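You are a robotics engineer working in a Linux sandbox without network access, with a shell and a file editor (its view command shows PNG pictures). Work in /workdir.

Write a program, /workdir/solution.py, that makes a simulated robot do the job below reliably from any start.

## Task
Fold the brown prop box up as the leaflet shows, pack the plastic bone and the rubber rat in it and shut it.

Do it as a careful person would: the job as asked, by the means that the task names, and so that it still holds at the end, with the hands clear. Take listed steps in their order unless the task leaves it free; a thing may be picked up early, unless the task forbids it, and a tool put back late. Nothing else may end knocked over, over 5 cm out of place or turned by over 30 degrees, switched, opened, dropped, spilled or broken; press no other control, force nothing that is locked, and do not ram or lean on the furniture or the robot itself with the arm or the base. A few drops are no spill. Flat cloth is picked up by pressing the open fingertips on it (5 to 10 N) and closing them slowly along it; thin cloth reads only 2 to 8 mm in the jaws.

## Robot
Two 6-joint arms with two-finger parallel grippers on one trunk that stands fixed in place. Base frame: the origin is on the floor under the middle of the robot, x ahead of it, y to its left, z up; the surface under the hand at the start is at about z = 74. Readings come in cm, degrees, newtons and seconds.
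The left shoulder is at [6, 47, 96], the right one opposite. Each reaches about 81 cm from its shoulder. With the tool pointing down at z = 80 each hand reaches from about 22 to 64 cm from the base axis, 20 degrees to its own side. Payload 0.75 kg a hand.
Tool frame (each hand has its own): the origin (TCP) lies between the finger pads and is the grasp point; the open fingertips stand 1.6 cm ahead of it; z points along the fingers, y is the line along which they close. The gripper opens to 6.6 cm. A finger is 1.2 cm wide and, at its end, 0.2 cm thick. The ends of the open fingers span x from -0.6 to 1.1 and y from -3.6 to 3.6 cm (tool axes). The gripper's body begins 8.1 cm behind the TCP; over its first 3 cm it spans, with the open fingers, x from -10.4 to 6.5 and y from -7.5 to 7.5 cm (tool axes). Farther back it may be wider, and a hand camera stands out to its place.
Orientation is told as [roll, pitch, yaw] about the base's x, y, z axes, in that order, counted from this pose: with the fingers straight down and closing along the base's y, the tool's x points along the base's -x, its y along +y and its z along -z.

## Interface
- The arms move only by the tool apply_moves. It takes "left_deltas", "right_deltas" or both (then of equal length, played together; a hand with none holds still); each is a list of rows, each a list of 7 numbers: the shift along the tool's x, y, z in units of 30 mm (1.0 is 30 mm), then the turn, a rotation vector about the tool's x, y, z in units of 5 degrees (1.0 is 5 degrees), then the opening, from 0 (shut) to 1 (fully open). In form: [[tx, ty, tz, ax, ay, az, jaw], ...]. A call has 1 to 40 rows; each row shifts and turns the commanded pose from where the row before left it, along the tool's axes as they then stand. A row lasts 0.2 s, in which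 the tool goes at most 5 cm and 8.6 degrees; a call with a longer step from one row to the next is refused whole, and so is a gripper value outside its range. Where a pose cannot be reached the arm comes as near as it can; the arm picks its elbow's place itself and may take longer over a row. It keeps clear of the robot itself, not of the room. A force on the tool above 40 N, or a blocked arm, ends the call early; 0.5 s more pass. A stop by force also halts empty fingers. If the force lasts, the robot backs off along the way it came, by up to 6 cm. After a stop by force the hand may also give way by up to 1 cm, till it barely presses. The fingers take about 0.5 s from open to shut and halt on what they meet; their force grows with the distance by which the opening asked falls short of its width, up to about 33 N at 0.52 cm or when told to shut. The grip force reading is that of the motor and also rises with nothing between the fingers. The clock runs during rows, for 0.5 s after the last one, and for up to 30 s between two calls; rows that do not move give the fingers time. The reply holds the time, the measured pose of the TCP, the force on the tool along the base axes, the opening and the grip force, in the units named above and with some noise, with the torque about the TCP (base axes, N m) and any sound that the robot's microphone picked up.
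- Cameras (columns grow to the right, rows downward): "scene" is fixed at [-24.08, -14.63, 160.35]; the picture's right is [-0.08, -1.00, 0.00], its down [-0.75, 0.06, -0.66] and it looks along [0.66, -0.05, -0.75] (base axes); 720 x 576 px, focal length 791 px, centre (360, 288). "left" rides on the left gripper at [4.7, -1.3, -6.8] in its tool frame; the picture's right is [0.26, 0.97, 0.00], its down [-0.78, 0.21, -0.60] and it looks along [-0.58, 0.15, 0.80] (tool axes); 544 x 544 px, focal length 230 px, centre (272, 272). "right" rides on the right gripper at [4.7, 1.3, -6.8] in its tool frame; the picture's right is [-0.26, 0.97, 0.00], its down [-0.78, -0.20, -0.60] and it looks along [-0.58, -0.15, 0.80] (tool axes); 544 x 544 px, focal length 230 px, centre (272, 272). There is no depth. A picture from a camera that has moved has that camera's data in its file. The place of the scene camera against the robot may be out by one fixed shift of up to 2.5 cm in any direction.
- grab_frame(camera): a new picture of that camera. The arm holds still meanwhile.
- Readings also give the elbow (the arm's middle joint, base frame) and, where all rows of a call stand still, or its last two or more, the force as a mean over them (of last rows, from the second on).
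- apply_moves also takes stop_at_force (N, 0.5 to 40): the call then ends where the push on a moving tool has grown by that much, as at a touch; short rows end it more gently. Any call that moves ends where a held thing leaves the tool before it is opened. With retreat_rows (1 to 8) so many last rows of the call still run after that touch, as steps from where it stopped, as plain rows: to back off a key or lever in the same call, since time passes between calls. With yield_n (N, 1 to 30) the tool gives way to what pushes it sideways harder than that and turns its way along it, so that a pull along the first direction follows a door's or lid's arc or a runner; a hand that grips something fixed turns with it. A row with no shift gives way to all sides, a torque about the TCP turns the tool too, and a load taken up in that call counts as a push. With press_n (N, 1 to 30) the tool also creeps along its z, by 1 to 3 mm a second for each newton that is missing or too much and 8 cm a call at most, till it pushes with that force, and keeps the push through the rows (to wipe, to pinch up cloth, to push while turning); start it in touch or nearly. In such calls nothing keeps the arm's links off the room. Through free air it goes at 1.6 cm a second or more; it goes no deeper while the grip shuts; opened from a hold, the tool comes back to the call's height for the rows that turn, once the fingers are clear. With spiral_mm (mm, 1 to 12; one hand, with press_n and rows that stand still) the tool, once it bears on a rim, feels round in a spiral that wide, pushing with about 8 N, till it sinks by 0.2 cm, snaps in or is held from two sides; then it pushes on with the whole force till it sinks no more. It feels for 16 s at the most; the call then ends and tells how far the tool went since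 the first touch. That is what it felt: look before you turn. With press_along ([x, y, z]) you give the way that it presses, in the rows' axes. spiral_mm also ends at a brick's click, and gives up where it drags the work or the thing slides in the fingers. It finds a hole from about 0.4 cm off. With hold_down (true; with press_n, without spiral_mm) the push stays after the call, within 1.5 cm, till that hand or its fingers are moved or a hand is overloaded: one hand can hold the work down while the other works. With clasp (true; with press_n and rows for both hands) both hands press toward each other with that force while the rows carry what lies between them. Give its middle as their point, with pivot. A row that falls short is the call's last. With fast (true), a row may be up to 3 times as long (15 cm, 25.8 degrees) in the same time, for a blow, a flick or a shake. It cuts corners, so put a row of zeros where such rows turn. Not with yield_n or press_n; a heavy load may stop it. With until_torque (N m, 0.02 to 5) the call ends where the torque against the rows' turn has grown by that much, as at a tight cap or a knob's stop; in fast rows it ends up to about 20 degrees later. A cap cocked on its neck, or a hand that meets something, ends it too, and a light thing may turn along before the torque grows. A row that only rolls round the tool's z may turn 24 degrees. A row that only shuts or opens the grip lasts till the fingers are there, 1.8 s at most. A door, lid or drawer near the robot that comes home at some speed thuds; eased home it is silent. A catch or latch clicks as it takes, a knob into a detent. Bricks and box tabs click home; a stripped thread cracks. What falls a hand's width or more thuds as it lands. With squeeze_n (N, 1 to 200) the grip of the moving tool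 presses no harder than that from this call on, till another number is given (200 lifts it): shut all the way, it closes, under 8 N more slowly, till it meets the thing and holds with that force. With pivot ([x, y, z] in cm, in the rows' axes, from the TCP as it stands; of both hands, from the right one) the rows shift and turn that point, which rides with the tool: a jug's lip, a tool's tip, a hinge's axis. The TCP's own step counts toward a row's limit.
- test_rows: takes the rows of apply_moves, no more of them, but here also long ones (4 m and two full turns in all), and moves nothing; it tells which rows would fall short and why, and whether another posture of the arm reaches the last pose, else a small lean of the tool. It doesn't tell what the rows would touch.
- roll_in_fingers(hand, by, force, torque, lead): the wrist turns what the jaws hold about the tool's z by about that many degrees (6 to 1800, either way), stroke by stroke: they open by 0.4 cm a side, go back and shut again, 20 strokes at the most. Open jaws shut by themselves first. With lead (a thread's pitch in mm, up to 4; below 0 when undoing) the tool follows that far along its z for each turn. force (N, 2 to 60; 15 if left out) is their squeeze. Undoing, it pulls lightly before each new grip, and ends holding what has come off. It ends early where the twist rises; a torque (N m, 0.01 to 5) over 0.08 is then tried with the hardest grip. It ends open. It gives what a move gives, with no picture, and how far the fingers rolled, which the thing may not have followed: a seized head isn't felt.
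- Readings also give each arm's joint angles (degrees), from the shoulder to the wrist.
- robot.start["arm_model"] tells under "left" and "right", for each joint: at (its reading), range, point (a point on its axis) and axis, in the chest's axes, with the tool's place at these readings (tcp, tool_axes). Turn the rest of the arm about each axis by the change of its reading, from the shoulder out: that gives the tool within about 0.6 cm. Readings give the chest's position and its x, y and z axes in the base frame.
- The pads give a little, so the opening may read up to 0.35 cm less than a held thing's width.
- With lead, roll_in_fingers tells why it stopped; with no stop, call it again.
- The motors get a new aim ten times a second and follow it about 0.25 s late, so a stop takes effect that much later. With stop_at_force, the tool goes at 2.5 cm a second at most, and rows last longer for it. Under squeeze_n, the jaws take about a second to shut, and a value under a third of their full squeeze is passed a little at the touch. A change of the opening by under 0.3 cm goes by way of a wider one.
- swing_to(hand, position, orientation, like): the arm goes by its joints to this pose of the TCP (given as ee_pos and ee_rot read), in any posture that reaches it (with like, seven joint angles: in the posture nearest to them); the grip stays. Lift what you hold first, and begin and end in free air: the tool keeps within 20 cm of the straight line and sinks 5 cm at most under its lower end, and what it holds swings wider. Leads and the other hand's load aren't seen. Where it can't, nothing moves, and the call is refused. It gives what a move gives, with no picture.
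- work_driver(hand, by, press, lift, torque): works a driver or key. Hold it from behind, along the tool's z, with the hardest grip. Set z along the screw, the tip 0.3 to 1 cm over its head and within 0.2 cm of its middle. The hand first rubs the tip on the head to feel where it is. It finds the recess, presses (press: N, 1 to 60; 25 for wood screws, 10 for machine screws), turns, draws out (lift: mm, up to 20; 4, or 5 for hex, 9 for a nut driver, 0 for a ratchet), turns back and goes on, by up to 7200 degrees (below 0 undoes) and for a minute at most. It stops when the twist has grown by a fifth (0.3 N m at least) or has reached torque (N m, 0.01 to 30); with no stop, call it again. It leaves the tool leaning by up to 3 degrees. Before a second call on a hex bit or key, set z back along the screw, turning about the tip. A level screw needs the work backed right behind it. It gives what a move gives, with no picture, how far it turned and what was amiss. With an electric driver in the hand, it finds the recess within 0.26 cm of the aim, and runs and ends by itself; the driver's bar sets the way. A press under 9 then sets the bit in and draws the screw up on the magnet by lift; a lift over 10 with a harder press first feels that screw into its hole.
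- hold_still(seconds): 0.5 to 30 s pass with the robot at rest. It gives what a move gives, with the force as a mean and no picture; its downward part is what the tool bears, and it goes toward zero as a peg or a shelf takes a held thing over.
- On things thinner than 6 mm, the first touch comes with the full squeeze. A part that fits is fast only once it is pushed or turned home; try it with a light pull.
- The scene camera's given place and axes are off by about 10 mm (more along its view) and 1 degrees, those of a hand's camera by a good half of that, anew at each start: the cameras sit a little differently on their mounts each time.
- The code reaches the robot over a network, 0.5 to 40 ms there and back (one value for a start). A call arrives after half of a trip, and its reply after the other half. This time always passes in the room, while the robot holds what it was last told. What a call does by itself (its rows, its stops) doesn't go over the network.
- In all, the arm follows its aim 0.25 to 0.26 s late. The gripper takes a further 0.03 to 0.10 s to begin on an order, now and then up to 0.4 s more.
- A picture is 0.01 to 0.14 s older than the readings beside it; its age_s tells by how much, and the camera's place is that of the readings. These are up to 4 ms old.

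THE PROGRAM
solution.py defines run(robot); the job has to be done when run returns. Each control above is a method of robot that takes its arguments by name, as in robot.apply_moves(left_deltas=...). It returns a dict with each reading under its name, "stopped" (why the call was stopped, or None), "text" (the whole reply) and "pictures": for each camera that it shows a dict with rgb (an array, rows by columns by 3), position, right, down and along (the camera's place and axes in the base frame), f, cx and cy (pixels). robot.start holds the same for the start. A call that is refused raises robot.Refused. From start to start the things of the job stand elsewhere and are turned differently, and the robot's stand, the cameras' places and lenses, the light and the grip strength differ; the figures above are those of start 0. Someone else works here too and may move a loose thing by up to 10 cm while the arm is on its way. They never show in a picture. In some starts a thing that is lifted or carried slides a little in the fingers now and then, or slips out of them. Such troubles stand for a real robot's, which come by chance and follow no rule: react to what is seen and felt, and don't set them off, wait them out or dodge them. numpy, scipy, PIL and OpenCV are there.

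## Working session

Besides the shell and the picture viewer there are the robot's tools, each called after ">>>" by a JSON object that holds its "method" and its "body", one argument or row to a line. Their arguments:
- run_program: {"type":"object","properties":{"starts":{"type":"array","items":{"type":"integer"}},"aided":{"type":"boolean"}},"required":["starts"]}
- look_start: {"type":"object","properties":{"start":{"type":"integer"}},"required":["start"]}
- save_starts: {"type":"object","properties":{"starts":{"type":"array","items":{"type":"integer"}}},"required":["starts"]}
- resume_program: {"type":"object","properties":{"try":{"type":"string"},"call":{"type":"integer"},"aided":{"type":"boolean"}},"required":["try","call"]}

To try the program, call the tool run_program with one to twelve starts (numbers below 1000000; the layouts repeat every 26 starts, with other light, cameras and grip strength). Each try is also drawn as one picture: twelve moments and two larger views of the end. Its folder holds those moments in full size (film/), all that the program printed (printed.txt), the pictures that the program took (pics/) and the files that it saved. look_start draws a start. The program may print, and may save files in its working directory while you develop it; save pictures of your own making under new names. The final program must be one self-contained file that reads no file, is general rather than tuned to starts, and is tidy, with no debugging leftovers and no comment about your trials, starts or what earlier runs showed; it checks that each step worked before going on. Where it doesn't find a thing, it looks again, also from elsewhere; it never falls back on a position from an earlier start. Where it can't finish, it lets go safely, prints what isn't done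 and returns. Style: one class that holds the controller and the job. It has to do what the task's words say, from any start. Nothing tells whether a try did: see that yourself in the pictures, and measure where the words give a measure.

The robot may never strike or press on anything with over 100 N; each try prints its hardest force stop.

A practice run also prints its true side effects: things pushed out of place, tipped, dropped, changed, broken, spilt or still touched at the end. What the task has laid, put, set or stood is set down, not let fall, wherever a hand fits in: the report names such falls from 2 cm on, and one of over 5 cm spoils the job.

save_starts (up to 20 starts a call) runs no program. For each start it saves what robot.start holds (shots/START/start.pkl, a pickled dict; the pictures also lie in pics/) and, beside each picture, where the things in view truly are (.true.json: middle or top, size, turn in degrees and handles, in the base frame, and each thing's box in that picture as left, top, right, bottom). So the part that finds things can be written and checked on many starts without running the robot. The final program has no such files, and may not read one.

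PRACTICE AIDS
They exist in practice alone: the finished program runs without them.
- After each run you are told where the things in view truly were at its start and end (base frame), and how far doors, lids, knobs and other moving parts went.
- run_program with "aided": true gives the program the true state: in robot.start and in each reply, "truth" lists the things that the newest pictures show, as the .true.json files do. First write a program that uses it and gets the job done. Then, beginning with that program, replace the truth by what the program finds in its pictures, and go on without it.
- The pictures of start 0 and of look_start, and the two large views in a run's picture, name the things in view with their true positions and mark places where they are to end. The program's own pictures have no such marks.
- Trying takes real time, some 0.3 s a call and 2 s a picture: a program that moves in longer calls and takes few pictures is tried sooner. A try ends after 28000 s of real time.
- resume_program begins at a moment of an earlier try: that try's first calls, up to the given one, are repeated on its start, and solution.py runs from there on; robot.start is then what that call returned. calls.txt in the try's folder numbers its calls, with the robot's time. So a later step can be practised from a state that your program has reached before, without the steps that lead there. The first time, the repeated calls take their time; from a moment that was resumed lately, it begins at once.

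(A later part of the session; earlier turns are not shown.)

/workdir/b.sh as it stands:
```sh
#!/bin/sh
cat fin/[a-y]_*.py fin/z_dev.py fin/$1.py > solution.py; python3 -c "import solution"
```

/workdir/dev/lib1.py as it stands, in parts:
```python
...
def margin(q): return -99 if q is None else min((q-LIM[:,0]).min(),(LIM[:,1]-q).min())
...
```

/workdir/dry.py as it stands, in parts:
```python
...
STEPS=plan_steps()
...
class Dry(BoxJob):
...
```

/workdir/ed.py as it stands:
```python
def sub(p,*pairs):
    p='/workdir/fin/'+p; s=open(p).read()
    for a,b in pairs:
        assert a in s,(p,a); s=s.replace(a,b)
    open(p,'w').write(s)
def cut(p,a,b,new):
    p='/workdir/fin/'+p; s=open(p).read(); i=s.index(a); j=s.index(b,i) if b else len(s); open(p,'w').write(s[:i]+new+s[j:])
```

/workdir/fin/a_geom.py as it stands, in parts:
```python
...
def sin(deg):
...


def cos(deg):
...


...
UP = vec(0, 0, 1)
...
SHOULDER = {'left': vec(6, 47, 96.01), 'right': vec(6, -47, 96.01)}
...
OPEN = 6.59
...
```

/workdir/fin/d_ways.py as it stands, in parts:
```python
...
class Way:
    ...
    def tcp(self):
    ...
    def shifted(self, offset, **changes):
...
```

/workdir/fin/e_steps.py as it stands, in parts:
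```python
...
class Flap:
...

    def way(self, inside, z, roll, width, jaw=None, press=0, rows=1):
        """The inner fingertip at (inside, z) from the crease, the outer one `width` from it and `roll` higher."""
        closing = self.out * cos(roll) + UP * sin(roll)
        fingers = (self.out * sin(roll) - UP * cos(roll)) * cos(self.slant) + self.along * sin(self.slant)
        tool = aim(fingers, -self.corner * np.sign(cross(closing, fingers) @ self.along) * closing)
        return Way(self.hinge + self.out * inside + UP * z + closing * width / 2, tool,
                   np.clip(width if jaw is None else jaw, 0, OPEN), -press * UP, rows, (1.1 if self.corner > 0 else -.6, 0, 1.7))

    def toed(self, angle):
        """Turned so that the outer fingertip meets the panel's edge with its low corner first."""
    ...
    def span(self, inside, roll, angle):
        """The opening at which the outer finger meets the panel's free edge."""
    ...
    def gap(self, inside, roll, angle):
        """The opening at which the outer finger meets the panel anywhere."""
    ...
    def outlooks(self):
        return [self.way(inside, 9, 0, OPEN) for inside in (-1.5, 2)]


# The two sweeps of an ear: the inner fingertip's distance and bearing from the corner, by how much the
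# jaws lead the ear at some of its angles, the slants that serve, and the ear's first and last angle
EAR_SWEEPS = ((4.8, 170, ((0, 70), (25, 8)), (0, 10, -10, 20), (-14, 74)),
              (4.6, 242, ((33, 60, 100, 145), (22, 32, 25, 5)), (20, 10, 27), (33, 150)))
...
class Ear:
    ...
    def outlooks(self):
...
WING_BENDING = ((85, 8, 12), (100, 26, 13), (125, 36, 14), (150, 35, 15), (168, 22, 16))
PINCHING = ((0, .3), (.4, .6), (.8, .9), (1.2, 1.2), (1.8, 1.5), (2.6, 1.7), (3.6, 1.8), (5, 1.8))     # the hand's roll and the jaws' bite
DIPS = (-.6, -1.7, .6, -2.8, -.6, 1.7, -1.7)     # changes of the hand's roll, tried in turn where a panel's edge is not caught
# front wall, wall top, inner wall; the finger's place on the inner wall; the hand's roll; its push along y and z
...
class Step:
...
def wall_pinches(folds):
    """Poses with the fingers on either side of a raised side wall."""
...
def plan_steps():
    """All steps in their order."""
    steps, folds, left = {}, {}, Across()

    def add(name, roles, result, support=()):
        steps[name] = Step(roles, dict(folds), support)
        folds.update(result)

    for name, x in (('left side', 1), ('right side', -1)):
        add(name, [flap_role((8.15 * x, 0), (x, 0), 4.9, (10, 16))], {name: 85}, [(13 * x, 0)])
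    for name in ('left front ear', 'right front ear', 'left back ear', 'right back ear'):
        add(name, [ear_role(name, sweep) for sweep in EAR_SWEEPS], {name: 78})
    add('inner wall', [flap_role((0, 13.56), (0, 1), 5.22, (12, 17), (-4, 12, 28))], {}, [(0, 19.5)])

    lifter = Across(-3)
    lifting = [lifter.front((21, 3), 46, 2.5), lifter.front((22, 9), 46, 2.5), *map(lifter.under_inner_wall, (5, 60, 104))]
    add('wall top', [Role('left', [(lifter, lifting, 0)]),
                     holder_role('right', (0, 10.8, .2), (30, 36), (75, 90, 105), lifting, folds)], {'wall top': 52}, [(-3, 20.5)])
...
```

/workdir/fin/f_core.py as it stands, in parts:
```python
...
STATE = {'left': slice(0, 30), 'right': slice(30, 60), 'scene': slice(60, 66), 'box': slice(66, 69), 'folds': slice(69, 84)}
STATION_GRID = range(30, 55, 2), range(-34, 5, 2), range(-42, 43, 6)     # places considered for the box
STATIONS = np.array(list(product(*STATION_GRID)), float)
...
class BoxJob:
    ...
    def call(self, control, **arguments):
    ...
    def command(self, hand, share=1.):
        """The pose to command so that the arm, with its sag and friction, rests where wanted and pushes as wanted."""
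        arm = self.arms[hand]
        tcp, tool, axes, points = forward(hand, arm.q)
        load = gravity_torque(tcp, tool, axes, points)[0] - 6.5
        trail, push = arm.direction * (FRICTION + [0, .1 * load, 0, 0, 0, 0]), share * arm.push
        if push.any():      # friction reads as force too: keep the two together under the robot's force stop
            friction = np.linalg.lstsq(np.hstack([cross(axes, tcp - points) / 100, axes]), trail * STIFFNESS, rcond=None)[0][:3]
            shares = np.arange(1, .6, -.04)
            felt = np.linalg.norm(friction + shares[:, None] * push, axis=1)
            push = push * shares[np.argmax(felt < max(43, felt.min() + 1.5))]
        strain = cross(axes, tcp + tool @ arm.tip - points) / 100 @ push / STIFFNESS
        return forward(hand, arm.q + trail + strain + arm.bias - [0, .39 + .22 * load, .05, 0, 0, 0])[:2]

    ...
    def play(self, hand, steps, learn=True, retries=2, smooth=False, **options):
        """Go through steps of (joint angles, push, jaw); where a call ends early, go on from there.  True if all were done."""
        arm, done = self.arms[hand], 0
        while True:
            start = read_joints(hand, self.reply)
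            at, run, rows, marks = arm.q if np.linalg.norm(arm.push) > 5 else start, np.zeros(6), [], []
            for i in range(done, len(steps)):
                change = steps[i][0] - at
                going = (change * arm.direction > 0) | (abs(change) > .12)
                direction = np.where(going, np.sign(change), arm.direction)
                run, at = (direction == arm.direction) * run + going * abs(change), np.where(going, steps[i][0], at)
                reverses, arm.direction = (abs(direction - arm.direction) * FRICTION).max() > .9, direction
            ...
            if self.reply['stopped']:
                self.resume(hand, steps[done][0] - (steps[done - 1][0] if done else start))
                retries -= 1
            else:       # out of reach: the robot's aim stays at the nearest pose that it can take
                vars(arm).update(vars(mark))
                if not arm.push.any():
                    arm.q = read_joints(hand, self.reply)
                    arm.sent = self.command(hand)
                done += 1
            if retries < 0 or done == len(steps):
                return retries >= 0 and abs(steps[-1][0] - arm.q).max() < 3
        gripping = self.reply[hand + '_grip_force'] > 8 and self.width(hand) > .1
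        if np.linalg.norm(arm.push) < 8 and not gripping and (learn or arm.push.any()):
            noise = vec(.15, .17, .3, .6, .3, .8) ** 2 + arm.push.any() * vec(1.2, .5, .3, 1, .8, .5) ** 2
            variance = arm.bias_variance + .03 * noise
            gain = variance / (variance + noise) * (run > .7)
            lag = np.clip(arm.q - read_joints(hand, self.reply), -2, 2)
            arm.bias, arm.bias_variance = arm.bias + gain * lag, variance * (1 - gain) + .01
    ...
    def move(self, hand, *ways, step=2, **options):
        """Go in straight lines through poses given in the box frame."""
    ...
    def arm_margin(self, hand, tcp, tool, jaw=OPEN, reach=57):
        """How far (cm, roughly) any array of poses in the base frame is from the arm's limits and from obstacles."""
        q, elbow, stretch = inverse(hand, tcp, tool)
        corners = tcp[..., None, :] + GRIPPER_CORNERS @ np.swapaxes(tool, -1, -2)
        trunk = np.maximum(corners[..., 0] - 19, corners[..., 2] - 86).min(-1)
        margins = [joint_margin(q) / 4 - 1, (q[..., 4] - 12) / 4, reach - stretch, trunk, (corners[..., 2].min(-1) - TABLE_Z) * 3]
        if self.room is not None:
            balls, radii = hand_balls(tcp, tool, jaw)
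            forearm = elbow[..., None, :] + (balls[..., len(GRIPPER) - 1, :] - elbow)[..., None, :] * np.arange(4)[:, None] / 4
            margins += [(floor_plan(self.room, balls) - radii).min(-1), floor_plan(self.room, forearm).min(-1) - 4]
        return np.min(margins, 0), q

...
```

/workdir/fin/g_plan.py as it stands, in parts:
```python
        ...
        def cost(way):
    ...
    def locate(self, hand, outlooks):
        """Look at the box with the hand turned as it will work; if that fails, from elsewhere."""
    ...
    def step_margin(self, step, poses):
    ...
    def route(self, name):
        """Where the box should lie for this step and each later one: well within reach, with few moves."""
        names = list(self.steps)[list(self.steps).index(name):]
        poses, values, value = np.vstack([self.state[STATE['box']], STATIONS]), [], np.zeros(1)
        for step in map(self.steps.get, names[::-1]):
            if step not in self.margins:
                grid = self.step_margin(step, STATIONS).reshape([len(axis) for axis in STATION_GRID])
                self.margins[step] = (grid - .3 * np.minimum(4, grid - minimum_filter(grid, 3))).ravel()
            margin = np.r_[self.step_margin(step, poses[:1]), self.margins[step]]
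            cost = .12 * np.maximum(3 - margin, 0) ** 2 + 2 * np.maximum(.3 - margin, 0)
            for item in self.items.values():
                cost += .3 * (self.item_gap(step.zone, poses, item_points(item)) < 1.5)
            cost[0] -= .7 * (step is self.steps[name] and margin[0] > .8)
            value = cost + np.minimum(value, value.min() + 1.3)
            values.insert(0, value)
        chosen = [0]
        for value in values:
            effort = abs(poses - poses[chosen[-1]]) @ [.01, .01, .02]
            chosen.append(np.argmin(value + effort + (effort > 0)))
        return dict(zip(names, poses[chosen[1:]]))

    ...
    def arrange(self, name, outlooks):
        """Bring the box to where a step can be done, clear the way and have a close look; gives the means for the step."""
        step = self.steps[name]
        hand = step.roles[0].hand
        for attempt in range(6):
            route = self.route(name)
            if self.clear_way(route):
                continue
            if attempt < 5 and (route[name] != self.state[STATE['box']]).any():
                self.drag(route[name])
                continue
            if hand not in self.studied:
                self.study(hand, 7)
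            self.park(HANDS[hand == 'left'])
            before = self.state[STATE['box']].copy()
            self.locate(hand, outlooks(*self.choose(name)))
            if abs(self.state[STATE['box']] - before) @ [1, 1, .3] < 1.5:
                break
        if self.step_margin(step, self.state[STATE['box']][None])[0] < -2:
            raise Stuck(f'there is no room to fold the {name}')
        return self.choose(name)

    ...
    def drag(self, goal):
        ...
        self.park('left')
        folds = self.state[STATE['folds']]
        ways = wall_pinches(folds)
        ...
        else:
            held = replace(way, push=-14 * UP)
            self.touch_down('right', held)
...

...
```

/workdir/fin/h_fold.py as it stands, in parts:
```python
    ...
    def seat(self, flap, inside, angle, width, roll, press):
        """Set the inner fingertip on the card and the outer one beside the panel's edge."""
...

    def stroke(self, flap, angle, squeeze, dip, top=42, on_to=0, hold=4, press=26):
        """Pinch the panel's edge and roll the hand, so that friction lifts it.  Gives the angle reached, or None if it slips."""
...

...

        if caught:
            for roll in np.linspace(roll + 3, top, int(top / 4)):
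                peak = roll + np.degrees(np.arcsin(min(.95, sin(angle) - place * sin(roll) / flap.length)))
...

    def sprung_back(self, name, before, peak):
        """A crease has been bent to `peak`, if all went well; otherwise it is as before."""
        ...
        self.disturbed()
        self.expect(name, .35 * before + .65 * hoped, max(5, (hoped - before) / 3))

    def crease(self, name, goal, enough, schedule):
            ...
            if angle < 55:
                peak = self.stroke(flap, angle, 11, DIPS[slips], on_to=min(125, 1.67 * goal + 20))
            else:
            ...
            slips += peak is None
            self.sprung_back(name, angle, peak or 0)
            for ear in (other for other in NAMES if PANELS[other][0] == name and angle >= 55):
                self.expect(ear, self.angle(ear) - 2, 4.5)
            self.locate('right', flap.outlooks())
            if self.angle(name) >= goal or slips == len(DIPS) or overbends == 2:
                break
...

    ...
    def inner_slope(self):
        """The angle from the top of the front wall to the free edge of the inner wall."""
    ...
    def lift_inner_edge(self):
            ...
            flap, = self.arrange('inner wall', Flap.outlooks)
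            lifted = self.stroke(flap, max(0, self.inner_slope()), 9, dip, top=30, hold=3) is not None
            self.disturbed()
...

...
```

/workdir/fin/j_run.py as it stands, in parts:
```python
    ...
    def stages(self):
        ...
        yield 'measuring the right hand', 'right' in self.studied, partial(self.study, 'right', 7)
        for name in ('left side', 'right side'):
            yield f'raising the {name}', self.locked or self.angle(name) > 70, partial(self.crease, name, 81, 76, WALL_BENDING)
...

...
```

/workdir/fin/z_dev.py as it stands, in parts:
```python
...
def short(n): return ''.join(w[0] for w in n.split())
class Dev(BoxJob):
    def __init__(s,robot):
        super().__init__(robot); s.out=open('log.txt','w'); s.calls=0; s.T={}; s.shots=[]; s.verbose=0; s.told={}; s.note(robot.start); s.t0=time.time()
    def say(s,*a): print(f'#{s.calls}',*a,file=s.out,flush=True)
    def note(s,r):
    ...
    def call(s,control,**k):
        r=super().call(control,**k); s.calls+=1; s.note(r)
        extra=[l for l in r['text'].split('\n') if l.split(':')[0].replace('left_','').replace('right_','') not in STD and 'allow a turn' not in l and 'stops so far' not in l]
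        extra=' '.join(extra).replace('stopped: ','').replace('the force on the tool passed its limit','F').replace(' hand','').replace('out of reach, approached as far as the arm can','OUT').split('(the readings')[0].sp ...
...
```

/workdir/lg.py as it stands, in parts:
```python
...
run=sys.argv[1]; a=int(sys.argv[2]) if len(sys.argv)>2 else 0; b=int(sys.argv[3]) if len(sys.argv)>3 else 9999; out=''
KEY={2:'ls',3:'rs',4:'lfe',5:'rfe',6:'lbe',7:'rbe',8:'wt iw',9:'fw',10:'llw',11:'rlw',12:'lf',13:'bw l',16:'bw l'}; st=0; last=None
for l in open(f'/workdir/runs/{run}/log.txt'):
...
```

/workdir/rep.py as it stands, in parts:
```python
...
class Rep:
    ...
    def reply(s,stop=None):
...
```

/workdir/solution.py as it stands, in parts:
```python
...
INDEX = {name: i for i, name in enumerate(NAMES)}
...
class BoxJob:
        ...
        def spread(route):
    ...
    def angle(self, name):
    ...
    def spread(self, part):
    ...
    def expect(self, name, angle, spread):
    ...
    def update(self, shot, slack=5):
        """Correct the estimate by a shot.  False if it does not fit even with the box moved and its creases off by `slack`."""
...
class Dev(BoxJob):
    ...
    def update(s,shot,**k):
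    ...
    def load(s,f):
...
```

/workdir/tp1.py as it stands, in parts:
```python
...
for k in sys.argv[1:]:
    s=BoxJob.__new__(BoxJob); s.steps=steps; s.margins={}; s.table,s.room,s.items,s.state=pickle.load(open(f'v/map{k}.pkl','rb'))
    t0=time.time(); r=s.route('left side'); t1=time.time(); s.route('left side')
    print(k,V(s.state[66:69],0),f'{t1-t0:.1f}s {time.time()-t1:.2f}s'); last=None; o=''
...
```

```bash
cd /workdir; sed -n 124,198p fin/b_vision.py; python3 vw.py 065_start16 549 >/dev/null 2>&1
```

```text
def edge_strength(view, edges, offsets):
    """How clear an edge is (1: just visible) at each offset along the normals."""
    normal = edges.normal[:, None]
    at = edges.pixel[:, None] + offsets[:, None] * normal
    slopes, flutes = (sum(sample(x, at + k * normal[..., ::-1] * [1, -1]) for k in (-2.5, 0, 2.5)) / 3 for x in (view.slopes, view.flutes))
    card, light = ((slopes[..., k:k + 2] * normal).sum(-1) for k in (0, 2))
    strength = np.select([edges.free[:, None], edges.cut[:, None]], [-card / .07, flutes / .06], abs(light) / .022)
    return strength * (sample(view.hidden, at, 1) < .1)


def edge_motion(view, folds, edges, blur):
    """How far each edge moves in the picture as the camera moves and the creases turn, and how well it can be placed."""
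    point, local = edges.point, view.project(edges.point)[1]
    pull = np.c_[edges.normal, -(edges.normal * local[:, :2]).sum(1) / local[:, 2]] * view.f / local[:, 2:] @ view.axes
    axes, origins = panel_frames(folds)
    hinge = np.einsum('kij,kj->ki', axes[..., :2], [panel[2] for panel in PANELS.values()])
    pivot = np.einsum('kij,kj->ki', axes[..., :2], [panel[1] for panel in PANELS.values()]) + origins
    swing = (cross(point, pull) @ hinge.T - pull @ cross(hinge, pivot).T) * MOVED_BY[edges.panel]
    return (np.c_[-pull, np.radians(-cross(point - view.eye, pull)), np.radians(swing)],
            np.hypot(blur, .04 * view.f / local[:, 2]) * np.where(edges.free, 1, 1.3))


def shortcoming(view, folds, spreads, spot):
    """How poorly a view would show where a spot of the box is and how the doubtful creases stand."""
    edges = visible_edges(view, folds)
    if edges is None:
        return 99
    jacobian, noise = edge_motion(view, folds, edges, 1)
    weight = np.where(edges.free | edges.cut, .2, .01) / noise ** 2
    left = np.linalg.inv(jacobian.T @ (jacobian * weight[:, None]) + np.diag(np.r_[2, 2, .3, .5, .5, 4, spreads + .3] ** -2.))
    moves = np.c_[np.eye(3), np.radians(cross(np.eye(3), spot - view.eye).T)][:2]
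    return (np.sqrt(np.trace(moves @ left[:6, :6] @ moves.T)) / .12 + np.sqrt(np.diag(left)[6:])[spreads > 4].sum() / 2
            + max(0, 90 - edges.free.sum()) / 25)


def silhouette(view, folds, shrink):
    axes, origins = panel_frames(folds)
    mask = np.zeros([n // shrink for n in view.card.shape], np.uint8)
    for (_, _, _, outline), frame, origin in zip(PANELS.values(), axes, origins):
        corners = view.project(np.array(outline) @ frame[:, :2].T + origin)[1]
        if corners[:, 2].min() < 1:
            clipped = []
            for a, b in zip(corners, np.roll(corners, -1, 0)):
                clipped += [a] * int(a[2] >= 1)
                if (a[2] >= 1) != (b[2] >= 1):
                    clipped.append(a + (b - a) * (1 - a[2]) / (b[2] - a[2]))
            if not clipped:
                continue
            corners = np.array(clipped)
        pixels = (corners[:, :2] / corners[:, 2:] * view.f + view.centre + .5) / shrink - .5
        cv2.fillConvexPoly(mask, (pixels * 8).astype(np.int32), 1, shift=3)
    return mask


def likeness(view, folds, small_card):
    """How well a folded state explains the picture (a log-likelihood, roughly)."""
    score = .1 * (small_card * silhouette(view, folds, 4)).sum()
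    edges = visible_edges(view, folds)
    if edges:
        score += (np.clip(edge_strength(view, edges, vec(-1.5, 0, 1.5)).max(1), .4, 2.2 + 2 * edges.cut) - 1.2).sum()
    return score


def scan_crease(view, folds, index, mean, spread):
    """The most likely angle of one crease."""
    small_card = cv2.resize(view.card, None, fx=.25, fy=.25, interpolation=cv2.INTER_AREA)

    def score(angle):
        trial = folds.copy()
        trial[index] = angle
        return likeness(view, trial, small_card) - ((angle - mean) / spread) ** 2

    best = max(np.arange(max(-16 * ('ear' in NAMES[index]), mean - 3 * spread), min(135, mean + 3 * spread) + 4, 4), key=score)
    return max((best - 2, best, best + 2), key=score)
```

View /workdir/v/a.png

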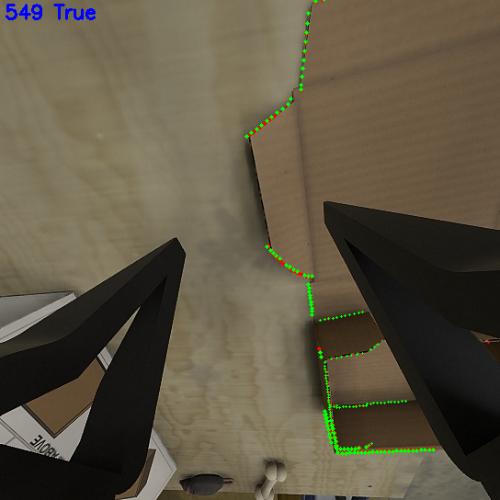

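```bash
cd /workdir; sed -n 51,62p fin/b_vision.py; sed -n 80,122p fin/b_vision.py
```

```text
def prepare(picture, table):
    tint, warmth, light = (x - np.float32(t) for x, t in zip(log_colours(picture['rgb']), table))
    grey = cv2.blur(tint, (3, 3)) < .07 - .1 * (light + .7)
    dark = ((light < -.65) & grey | (light < -1.9)).astype(np.uint8)
    hidden = cv2.dilate(cv2.morphologyEx(dark, cv2.MORPH_OPEN, np.ones((5, 5))), np.ones((9, 9))).astype(np.float32)
    card = np.clip((tint + .05 * np.clip(light, -.3, .6)) / (CARD_TINT - .01), 0, 1)
    slopes = cv2.merge([cv2.Sobel(x, -1, *d, scale=1 / 8) for x in (card, light) for d in ((1, 0), (0, 1))])
    flutes = cv2.GaussianBlur(cv2.morphologyEx(light, cv2.MORPH_BLACKHAT, np.ones((7, 7))), (0, 0), 1.5)
    return View(picture['f'], vec(picture['cx'] - .5, picture['cy'] - .5), tint, warmth, light, hidden,
                (2 * card - 1) * (1 - hidden), slopes, flutes)


@dataclass
class Edges:
    """The box's edges that should show in a view."""
    point: np.ndarray
    pixel: np.ndarray
    normal: np.ndarray      # outward, in the picture
    panel: np.ndarray
    free: np.ndarray        # whether no card lies behind
    cut: np.ndarray         # whether it is the middle of a cut face, where the card's dark flutes show


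def visible_edges(view, folds):
    axes, origins = panel_frames(folds)
    frame = axes[EDGE_PANEL]
    point = np.einsum('nij,nj->ni', frame, EDGE_POINT) + origins[EDGE_PANEL]
    pixel, local = view.project(point)
    keep = (local[:, 2] > 1.5) & (sample(view.hidden, pixel, 1) < .1)
    if not keep.any():
        return None
    point, frame, panel, crease = point[keep], frame[keep], EDGE_PANEL[keep], EDGE_CREASE[keep]
    out, face = np.einsum('nij,nj->ni', frame, EDGE_NORMAL[keep]), frame[..., 2]
    depth = np.linalg.norm(point - view.eye, axis=1)
    ray = (point - view.eye) / depth[:, None]
    across = unit(cross(cross(face, out), ray))
    across *= np.sign((across * out).sum(1, keepdims=True) + 1e-9)
    thick = HALF_CARD * np.where(crease[:, None], across, face * np.sign((face * across).sum(1, keepdims=True)))
    beyond = unit(point + thick + across * np.maximum(.32, 3 * depth / view.f)[:, None] - view.eye)
    distance, behind = (x.reshape(2, -1) for x in first_hit(view.eye, np.vstack([ray, beyond]), axes, origins))
    free = np.isinf(distance[1])
    flush = (abs((axes[behind[1], :, 2] * face).sum(1)) > .94) & (abs(distance[1] - depth) < 1.2)
    seen = (distance.min(0) > depth - .5) & (free | ~flush & (~crease | (distance[1] > depth + 1)))
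    cut = seen & ~crease & (point[:, 2] > .6) & ((out * ray).sum(1) < 0) & (2 * (thick * across).sum(1) * view.f / depth > 2)
    seen &= free | ~cut
    index = np.r_[np.flatnonzero(seen), np.flatnonzero(cut)]
    if len(index) < 3:
        return None
    point = np.vstack([(point + thick)[seen], point[cut]])
    pixel, cut = view.project(point)[0], np.arange(len(index)) >= seen.sum()
    along = unit(view.project(point + .05 * cross(face, out)[index])[0] - pixel)
    normal = along[:, ::-1] * [1, -1]
    normal *= np.sign(((view.project(point + .05 * across[index])[0] - pixel) * normal).sum(1, keepdims=True))
    return Edges(point, pixel, normal, panel[index], free[index] & ~cut, cut)
```

```bash
cd /workdir; python3 - <<'E'
from ed import *
sub('b_vision.py',("""    hidden = cv2.dilate(cv2.morphologyEx(dark, cv2.MORPH_OPEN, np.ones((5, 5))), np.ones((9, 9))).astype(np.float32)
""","""    thin, thick = (cv2.morphologyEx(dark, cv2.MORPH_OPEN, np.ones((n, n))) for n in (5, 13))
    hidden = cv2.dilate(thin & cv2.dilate(thick, np.ones((41, 41))), np.ones((9, 9))).astype(np.float32)
"""))
E
./b.sh x2; cat ev.py; cat > t19.py <<'E'
# fold-angle estimate under a wide prior for shots where a flap is the work: python3 t19.py name run...
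import sys,glob,pickle,re
from solution import *
class Rob: start=pickle.load(open('/workdir/shots/15/start.pkl','rb'))
s=BoxJob(Rob()); name=sys.argv[1]; i=INDEX[name]; idx={'left lid wing':10,'left side':2,'right side':3,'right lid wing':11,'lid flap':12}[name]
for run in sys.argv[2:]:
    L=open(f'runs/{run}/log.txt').read(); st=[(int(a),int(b)) for a,b in re.findall(r'#(\d+) == (\d+) ',L)]; o=[]; last=-9
    for f in sorted(glob.glob(f'runs/{run}/shot*.pkl')):
        n=int(f[-7:-4]); k=[b for a,b in st if a<n]
        if not k or k[-1]!=idx: continue
        d=pickle.load(open(f,'rb')); c,p,q=d['shot']; t=d['T'].get(name,{}).get('now')
        if t is None or t>60 or (abs(t-last)<1.5 and n%4): continue
        last=t; p['rgb']=cv2.imdecode(p['rgb'],-1); s.state,s.doubt,s.colours=d['state'].copy(),d['doubt'].copy(),d['colours']
        s.expect(name,18,12); ok=s.update((c,p,q)); o.append(f"{n}:{t:.0f}>{s.angle(name):.0f}~{s.spread('folds')[i]:.0f}"+'!'*(not ok))
    print(run,*o[:16])
E
python3 t19.py "left lid wing" 065_start16 058_start7 058_start12 058_start15 058_start1;  python3 t19.py "left side" 065_start12 065_start17 065_start0 065_start16
```

```text
# python3 ev.py run... : refit all shots with doubtful folds, error statistics against truth
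import sys,glob,re; from vw import *
E=[];bad=0;N=0
for run in sys.argv[1:]:
    for f in sorted(glob.glob(f'runs/{run}/shot*.pkl')):
        n=int(re.search(r'shot(\d+)',f).group(1)); d,shot=load(run,n); s=job(d); sd=s.spread('folds')
        idx=[i for i in np.flatnonzero(sd>4) if NAMES[i] in d['T']]
        if not idx: continue
        ok=s.update(shot); N+=1
        if not ok: bad+=1; continue
        for i in idx:
            e=s.state[69+i]-d['T'][NAMES[i]]['now']; E.append(e)
            if abs(e)>4: print(run,n,NAMES[i],f"{d['state'][69+i]:.0f}~{sd[i]:.0f} -> {s.state[69+i]:.0f}~{s.spread('folds')[i]:.0f} true {d['T'][NAMES[i]]['now']:.0f}")
print(N,'shots',bad,'bad; rms',np.std(E).round(1),'median',np.median(np.abs(E)).round(1))
065_start16 535:0>20~5 542:16>21~4 549:30>31~2 608:30>32~2
058_start7 488:0>5~6 496:0>6~3 504:0>5~3 524:0>-1~2 560:1>17~6 568:0>10~3 576:0>11~3 580:0>18~12 616:0>18~12 644:1>14~11 684:2>18~12 694:7>12~3 702:15>17~2 704:15>15~3 723:13>15~2 732:13>18~12
058_start12 596:1>20~7 604:0>11~4 612:1>11~4 620:1>11~4 628:1>11~4 636:1>14~6 664:1>-0~2 688:1>12~6 696:0>8~5 740:1>0~2 768:1>1~2 808:1>11~6 816:0>11~4 824:1>9~4 832:1>8~4 876:1>0~2
058_start15 424:0>20~6 432:12>17~4 441:7>11~5 484:6>8~5 492:15>22~2 504:8>9~3 516:7>9~5 540:7>4~2 576:14>15~3 586:8>11~4 596:7>12~5 605:21>22~2 618:31>33~2 628:11>16~5 644:11>19~6 654:16>18~3
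058_start1 497:0>20~5 505:3>10~6 513:11>24~4 523:24>26~2 532:34>36~1
065_start12 34:0>-2~2 36:0>0~2 40:0>-1~2 44:0>18~11 48:0>18~12 68:0>18~12 84:0>-1~3 112:2>3~3 120:22>21~3 139:35>34~2 148:35>31~4 156:36>34~2 168:35>29~4 176:36>34~2 180:36>34~2 216:35>29~4
065_start17 46:0>2~2 48:0>-1~1 52:0>1~1 56:0>-1~1 104:0>1~2 112:0>1~2 137:2>3~2 148:2>3~3 156:22>22~3 164:35>34~2 184:35>36~2 196:35>34~2 208:35>34~2 216:35>33~3 240:35>37~2 252:35>33~2
065_start0 82:0>0~1 92:0>-0~1 108:0>2~2 118:21>21~3 120:21>21~2 136:21>18~4 144:38>37~3 176:38>35~8 184:38>30~6 216:38>34~8 224:38>37~2 244:38>38~2 252:38>34~3 284:38>37~2 296:38>38~2 324:38>38~2
065_start16 34:0>0~1 53:8>11~2 59:7>7~2 73:9>9~2 87:15>15~3 100:16>17~2 117:31>32~2 126:52>53~1 132:52>54~1 184:52>53~1 196:52>54~1 200:52>29~3 208:52>54~1 220:52>53~1 232:52>54~1
```

```bash
cd /workdir; ls v | head -60 | tr '\n' ' '; head -20 leaf.py | cut -c1-160; cat > t20.py <<'E'
from dry import *
for k in (7,0,24,17,12):
    s=Dry((40,-20,0),{},k)
    for n in ('left side','right side'):
        m=s.step_margin(STEPS[n],STATIONS); print(k,n[0],*[f'{y}:{(m[STATIONS[:,2]==y]>1).sum()}' for y in STATION_GRID[2]])
E
python3 t20.py
```

```text
a.png b.png blank.npy blank.png leaf.png m0.png m1.png m2.png map0.pkl map1.pkl map12.pkl map17.pkl map20.pkl map23.pkl map24.pkl map7.pkl maps.png s0.png import cv2, numpy as np
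# register the leaflet over all scene pictures and average
ref=cv2.imread('shots/21/pics/000_scene.png')
ref=cv2.imread('shots/1/pics/000_scene.png')
src=np.float32([[537,120],[735,300],[581,450],[443,262]])
im=cv2.imread('shots/10/pics/000_scene.png')
src=np.float32([[513,56],[709,205],[572,343],[428,189]])
W,H=1680,1188
dst=np.float32([[0,0],[W,0],[W,H],[0,H]])
H0=cv2.getPerspectiveTransform(src,dst)
T=cv2.warpPerspective(im,H0,(W,H),flags=cv2.INTER_CUBIC)
sift=cv2.SIFT_create()
Ts=cv2.resize(T,None,fx=.4,fy=.4,interpolation=cv2.INTER_AREA)
k0,d0=sift.detectAndCompute(Ts,None)
acc=np.zeros((H,W,3));w=np.zeros((H,W,1))
for i in range(26):
    im=cv2.imread(f'shots/{i}/pics/000_scene.png')
    i2=cv2.resize(im,None,fx=2,fy=2,interpolation=cv2.INTER_CUBIC)
    k,d=sift.detectAndCompute(i2,None)
    m=[a for a,b in cv2.BFMatcher().knnMatch(d0,d,k=2) if a.distance<.8*b.distance]
7 l -42:20 -36:14 -30:15 -24:13 -18:17 -12:21 -6:14 0:12 6:5 12:4 18:5 24:3 30:4 36:7 42:4
7 r -42:34 -36:34 -30:38 -24:39 -18:47 -12:32 -6:27 0:23 6:20 12:17 18:20 24:16 30:22 36:28 42:34
0 l -42:0 -36:1 -30:2 -24:1 -18:0 -12:3 -6:4 0:4 6:0 12:0 18:0 24:0 30:0 36:0 42:0
0 r -42:2 -36:2 -30:2 -24:1 -18:0 -12:0 -6:0 0:0 6:0 12:0 18:0 24:0 30:0 36:0 42:0
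24 l -42:0 -36:0 -30:1 -24:1 -18:1 -12:4 -6:4 0:4 6:0 12:0 18:0 24:0 30:0 36:0 42:0
24 r -42:1 -36:2 -30:1 -24:1 -18:1 -12:0 -6:0 0:0 6:0 12:0 18:0 24:0 30:0 36:0 42:0
17 l -42:0 -36:3 -30:11 -24:16 -18:22 -12:28 -6:34 0:36 6:18 12:14 18:12 24:3 30:0 36:0 42:0
17 r -42:1 -36:13 -30:30 -24:44 -18:57 -12:52 -6:35 0:28 6:15 12:18 18:4 24:0 30:0 36:0 42:0
12 l -42:0 -36:12 -30:25 -24:28 -18:37 -12:35 -6:35 0:36 6:18 12:14 18:14 24:10 30:14 36:12 42:12
12 r -42:0 -36:16 -30:35 -24:42 -18:57 -12:59 -6:48 0:44 6:39 12:46 18:41 24:38 30:51 36:39 42:30
```

```bash
cd /workdir; python3 -c "
import cv2
a=cv2.imread('v/leaf.png'); print(a.shape); cv2.imwrite('v/b.png',cv2.resize(a,(840,594),interpolation=cv2.INTER_AREA))
a=cv2.imread('runs/065_start24/film.png'); print(a.shape)
a=cv2.imread('shots/24/pics/000_scene.png'); b=cv2.imread('shots/0/pics/000_scene.png'); import numpy as np; cv2.imwrite('v/a.png',cv2.resize(np.hstack([a,b]),None,fx=.7,fy=.7,interpolation=cv2.INTER_AREA))"
```

```text
(1188, 1680, 3)
(1000, 1280, 3)
```

View /workdir/v/b.png

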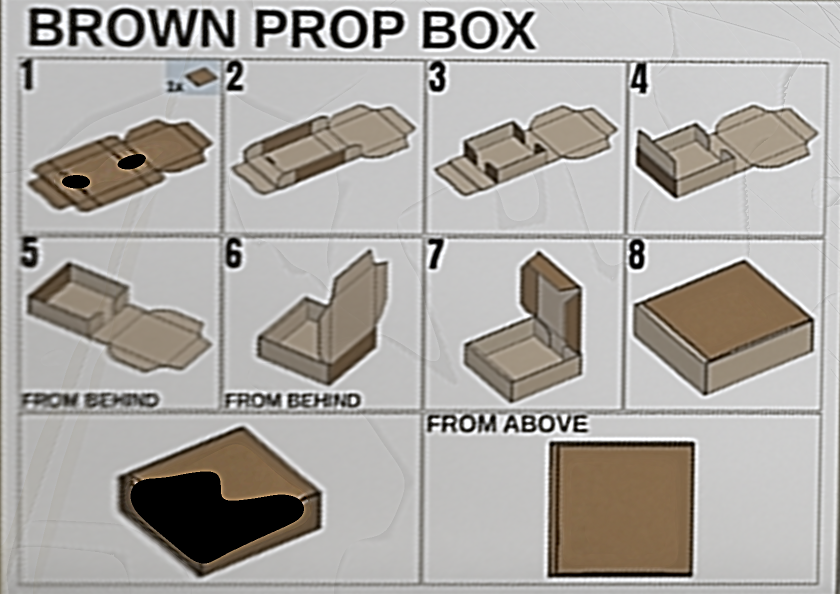

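View /workdir/v/a.png

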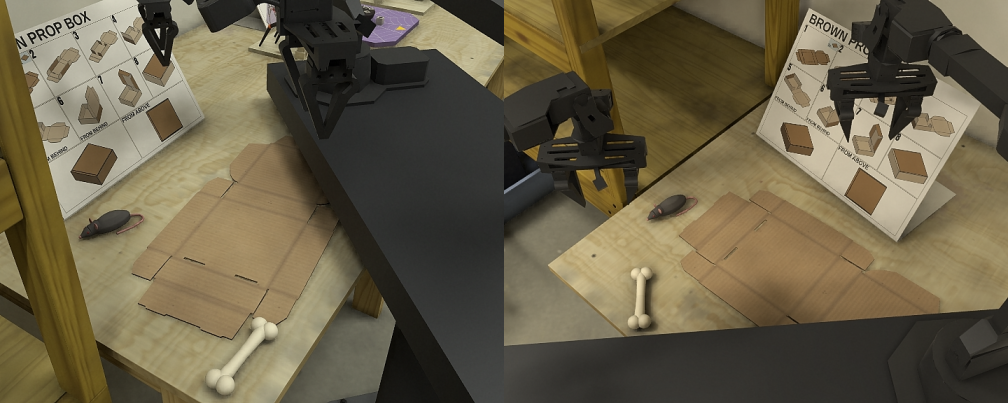

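```bash
cd /workdir; python3 - <<'E'
from ed import *
sub('e_steps.py',("def way(self, inside, z, roll, width, jaw=None, press=0, rows=1):","def way(self, inside, z, roll, width, jaw=None, press=0, rows=1, inward=0):"),
("np.clip(width if jaw is None else jaw, 0, OPEN), -press * UP, rows, (1.1 if self.corner > 0 else -.6, 0, 1.7))",
 "np.clip(width if jaw is None else jaw, 0, OPEN), -press * UP - inward * self.out, rows, (1.1 if self.corner > 0 else -.6, 0, 1.7))"),
("        return [self.way(inside, 9, 0, OPEN) for inside in (-1.5, 2)]\n",
"""        return [self.way(inside, 9, 0, OPEN) for inside in (-1.5, 2)]

    def side_looks(self):
        \"\"\"Poses from which even a slight rise of the panel shows.\"\"\"
        return [self.way(inside, 8, roll, OPEN).shifted(aside * self.along) for inside in (3, 6, 9) for roll in (0, -15) for aside in (0, -5, 5)]
"""),
("PINCHING = ((0, .3), (.4, .6), (.8, .9), (1.2, 1.2), (1.8, 1.5), (2.6, 1.7), (3.6, 1.8), (5, 1.8))     # the hand's roll and the jaws' bite",
 "# The hand's roll, the jaws' bite, and the push downward and towards the crease, as a panel's edge is pinched\nPINCHING = ((0, .3, 21, 0), (.4, .6, 21, 1), (.8, .9, 21, 2), (1.2, 1.2, 22, 3), (1.8, 1.5, 23, 3), (2.6, 1.7, 24, 4), (3.6, 1.8, 25, 5), (5, 1.8, 26, 6))"),
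("DIPS = (-.6, -1.7, .6, -2.8, -.6, 1.7, -1.7) ","DIPS = (-1, -1.8, 0, -2.8, -1, 1, -1.8) "),
("for name, x in (('left side', 1), ('right side', -1)):\n        add(","for name, x in (('right side', -1), ('left side', 1)):\n        add("))
sub('j_run.py',("for name in ('left side', 'right side'):","for name in ('right side', 'left side'):"))
cut('h_fold.py',"    def stroke(","        if caught:\n            if on_to",'''    def stroke(self, flap, angle, squeeze, dip, top=42, on_to=0, hold=4):
        """Pinch the panel's edge and roll the hand, so that friction lifts it.  Gives the angle reached, or None if it slips."""
        flap = flap.toed(4)
        inside = max(-2.4, flap.length * cos(angle) + .65 + .2 * (angle < 8) - OPEN)
        level = (dip - np.degrees(.22 / flap.span(inside, 0, angle))) * (angle < 20)
        width, way = flap.span(inside, level, angle), partial(flap.way, inside, .2)
        self.seat(flap, inside, angle, min(OPEN, width + 1), level, PINCHING[0][2])
        pinch = [way(level + roll, width, width - bite, press, inward=inward) for roll, bite, press, inward in PINCHING]
        self.move('right', way(level, width, width, PINCHING[0][2], 3), *pinch, squeeze_n=8)
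        place = inside + (angle < 28) * max(0, width - self.width('right') - .15)       # the card may have slid under the inner finger
        roll, peak, ways, eased = level + PINCHING[-1][0], angle, [], 19
        caught = angle > 28 or self.reply['right_grip_force'] > 3

        def against(a, roll, bite, press):
            return way(roll, flap.gap(place, roll, a), flap.gap(place, roll, a) - bite, press)

        if caught:
            for roll in np.linspace(roll + 3, top, int(top / 4)):
                peak = roll + np.degrees(np.arcsin(min(.95, sin(angle) - place * sin(roll) / flap.length)))
                width = flap.span(place, roll, peak)
                ways.append(way(roll, width, width - 1.5, np.interp(roll, [20, 42], [26, 22]), inward=6))
            self.move('right', *ways, squeeze_n=squeeze)
            caught = self.reply['right_grip_force'] > 3 or peak > top + 35
''')
sub('h_fold.py',("self.stroke(flap, angle, 11, DIPS[slips]","self.stroke(flap, angle, 15 if angle < 28 else 11, DIPS[slips]"),
("""            self.sprung_back(name, angle, peak or 0)
""","""            self.sprung_back(name, angle, peak or 30, 9)
"""),
("""            self.locate('right', flap.outlooks())
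            if self.angle(name) >= goal""","""            if self.angle(name) < 28:
                self.locate('right', flap.side_looks())
                self.fresh = None
            self.locate('right', flap.outlooks())
            if self.angle(name) >= goal"""),
("def sprung_back(self, name, before, peak):","def sprung_back(self, name, before, peak, spread=5):"),
("max(5, (hoped - before) / 3))","max(spread, (hoped - before) / 3))"),
("max(0, self.inner_slope()), 9, dip","max(0, self.inner_slope()), 12, dip"))
sub('f_core.py',("felt < max(43, felt.min() + 1.5)","felt < max(40, felt.min() + 1.5)"),
("""        trunk = np.maximum(corners[..., 0] - 19, corners[..., 2] - 86).min(-1)
""","""        trunk = np.min([np.maximum(corners[..., 0] - 19, corners[..., 2] - 86).min(-1), np.maximum(tcp[..., 0] - 21, tcp[..., 2] - 92),
                        np.linalg.norm((tcp - SHOULDER[hand])[..., :2], axis=-1) - 19], 0)
"""),
("arm, done = self.arms[hand], 0\n","arm, done, misses = self.arms[hand], 0, 0\n"),
("                done += 1\n            if retries < 0 or done == len(steps):","                done, misses = done + 1, misses + 1\n            if retries < 0 or misses > 8 or done == len(steps):"))
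sub('g_plan.py',("""            cost[0] -= .7 * (step is self.steps[name] and margin[0] > .8)
""","""            if step is self.steps[name]:
                cost[0] -= .7 * (margin[0] > .8)
                cost += .06 * abs(poses[:, 2] - poses[0, 2]) * (not wall_pinches(self.state[STATE['folds']]))
"""),
("""            if attempt < 5 and (route[name] != self.state[STATE['box']]).any():
""","""            away = abs(route[name] - self.state[STATE['box']]) @ [1, 1, .25]
            if attempt < 5 and away > 3 * (self.step_margin(step, self.state[STATE['box']][None])[0] > -.3):
"""),
("push=-14 * UP","push=-11 * UP"))
sub('z_dev.py',("        r=super().call(control,**k); s.calls+=1; s.note(r)\n","        if s.reply['clock']>s.cap: raise StopIteration\n        r=super().call(control,**k); s.calls+=1; s.note(r)\n"),("class Dev(BoxJob):\n","class Dev(BoxJob):\n    cap=2100\n"))
E
sed -i "s/s.route('left side')/s.route('right side')/g" tp1.py; sed -i "s/KEY={2:'ls',3:'rs'/KEY={2:'rs',3:'ls'/" lg.py; sed -i "s/'left side':2,'right side':3/'left side':3,'right side':2/" t19.py
./b.sh x2; sed -i "s/s.steps=steps;/s.steps=steps; s.arms=None;/" tp1.py; python3 tp1.py 0 24 17 7 2>&1 | cut -c1-200
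```

```text
steps 0.5267856121063232 [('right side', [8]), ('left side', [8]), ('left front ear', [8, 6]), ('right front ear', [8, 6]), ('left back ear', [8, 6]), ('right back ear', [8, 6]), ('inner wall', [8]), 
0 (37,-23,-43) 1.7s 0.23s
   (46,-18,-42) rs1.6/1t
   (32,-10,0) ls2.2/1e lfe2.0/1e
   (34,-6,0) rfe1.1/1e lbe3.0/2e rbe2.1/3e
   (30,-14,0) iw-0.1/-1e
   (36,-8,-6) wt2.2/1e
   (34,-4,0) fw3.4/2e wr4.4/3e llw4.4/3e
   (50,-10,-36) rlw3.0/2t lf3.0/2t
   (36,-12,-12) bw1.6/1 l1.8/1
24 (34,-13,-37) 1.4s 0.20s
   (44,-16,-36) rs1.2/0t
   (32,-10,0) ls2.2/1e lfe2.0/1e
   (34,-6,0) rfe1.1/1e lbe2.9/2e rbe2.1/2e
   (30,-14,0) iw-0.1/-1e
   (36,-8,-6) wt2.2/1e
   (34,-6,0) fw3.4/2e wr3.6/2 llw3.6/3
   (50,-12,-36) rlw3.2/2t lf3.1/2t
   (32,-4,0) bw1.2/-0e
   (34,-4,-12) l-0.2/-1e
17 (33,-9,-16) 2.8s 0.14s
   (42,-16,-18) rs4.4/4
   (36,-24,6) ls3.6/3 lfe3.6/5 rfe2.8/4 lbe3.6/5 rbe3.6/6 iw2.4/3 wt1.6/1
   (34,-12,12) fw0.5/-1e wr2.9/6 llw2.9/5 rlw2.5/4
   (34,-10,6) lf3.6/7 bw3.6/3 l2.1/3
7 (49,-19,-12) 3.2s 0.15s
   (49,-19,-12) rs2.4/4
   (38,-24,0) ls3.1/2 lfe4.0/5 rfe4.0/7 lbe4.0/5 rbe4.0/7 iw0.7/5 wt3.7/3
   (38,-8,12) fw1.6/0e
   (40,-10,6) wr6.7/8 llw3.2/7 rlw5.0/5 lf6.0/7 bw3.1/3 l3.0/4
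```

```bash
cd /workdir && ls && wc -l fin/*.py && cat b.sh && cat fin/x2.py
```

```text
__pycache__
ang.sh
b.sh
dev
dry.py
ed.py
ev.py
fake.py
fin
geo.py
leaf.py
lg.py
lg.sh
m2.sh
maps.py
mk.sh
outline.py
pics
r1.py
r2.py
r3.py
r4.py
r5.py
r6.py
r7.py
r8.py
rec.py
rep.py
runs
shots
solution.py
start0
t.py
t1.py
t10.py
t11.py
t12.py
t13.py
t14.py
t15.py
t16.py
t17.py
t18.py
t19.py
t2.py
t20.py
t3.py
t4.py
t5.py
t6.py
t7.py
t8.py
t9.py
tp1.py
tv0.py
tv1.py
tv2.py
tv3.py
tv4.py
tv5.py
v
vw.py
   303 fin/a_geom.py
   272 fin/b_vision.py
    78 fin/c_room.py
    59 fin/d_ways.py
   325 fin/e_steps.py
   387 fin/f_core.py
   217 fin/g_plan.py
   323 fin/h_fold.py
   168 fin/i_pack.py
    57 fin/j_run.py
     9 fin/x1.py
     2 fin/x2.py
    28 fin/x3.py
    75 fin/z_dev.py
  2303 total
#!/bin/sh
cat fin/[a-y]_*.py fin/z_dev.py fin/$1.py > solution.py; python3 -c "import solution"
def run(robot):
    Dev(robot).go(verbose={8:2,13:2,14:1,15:1,16:2})
```

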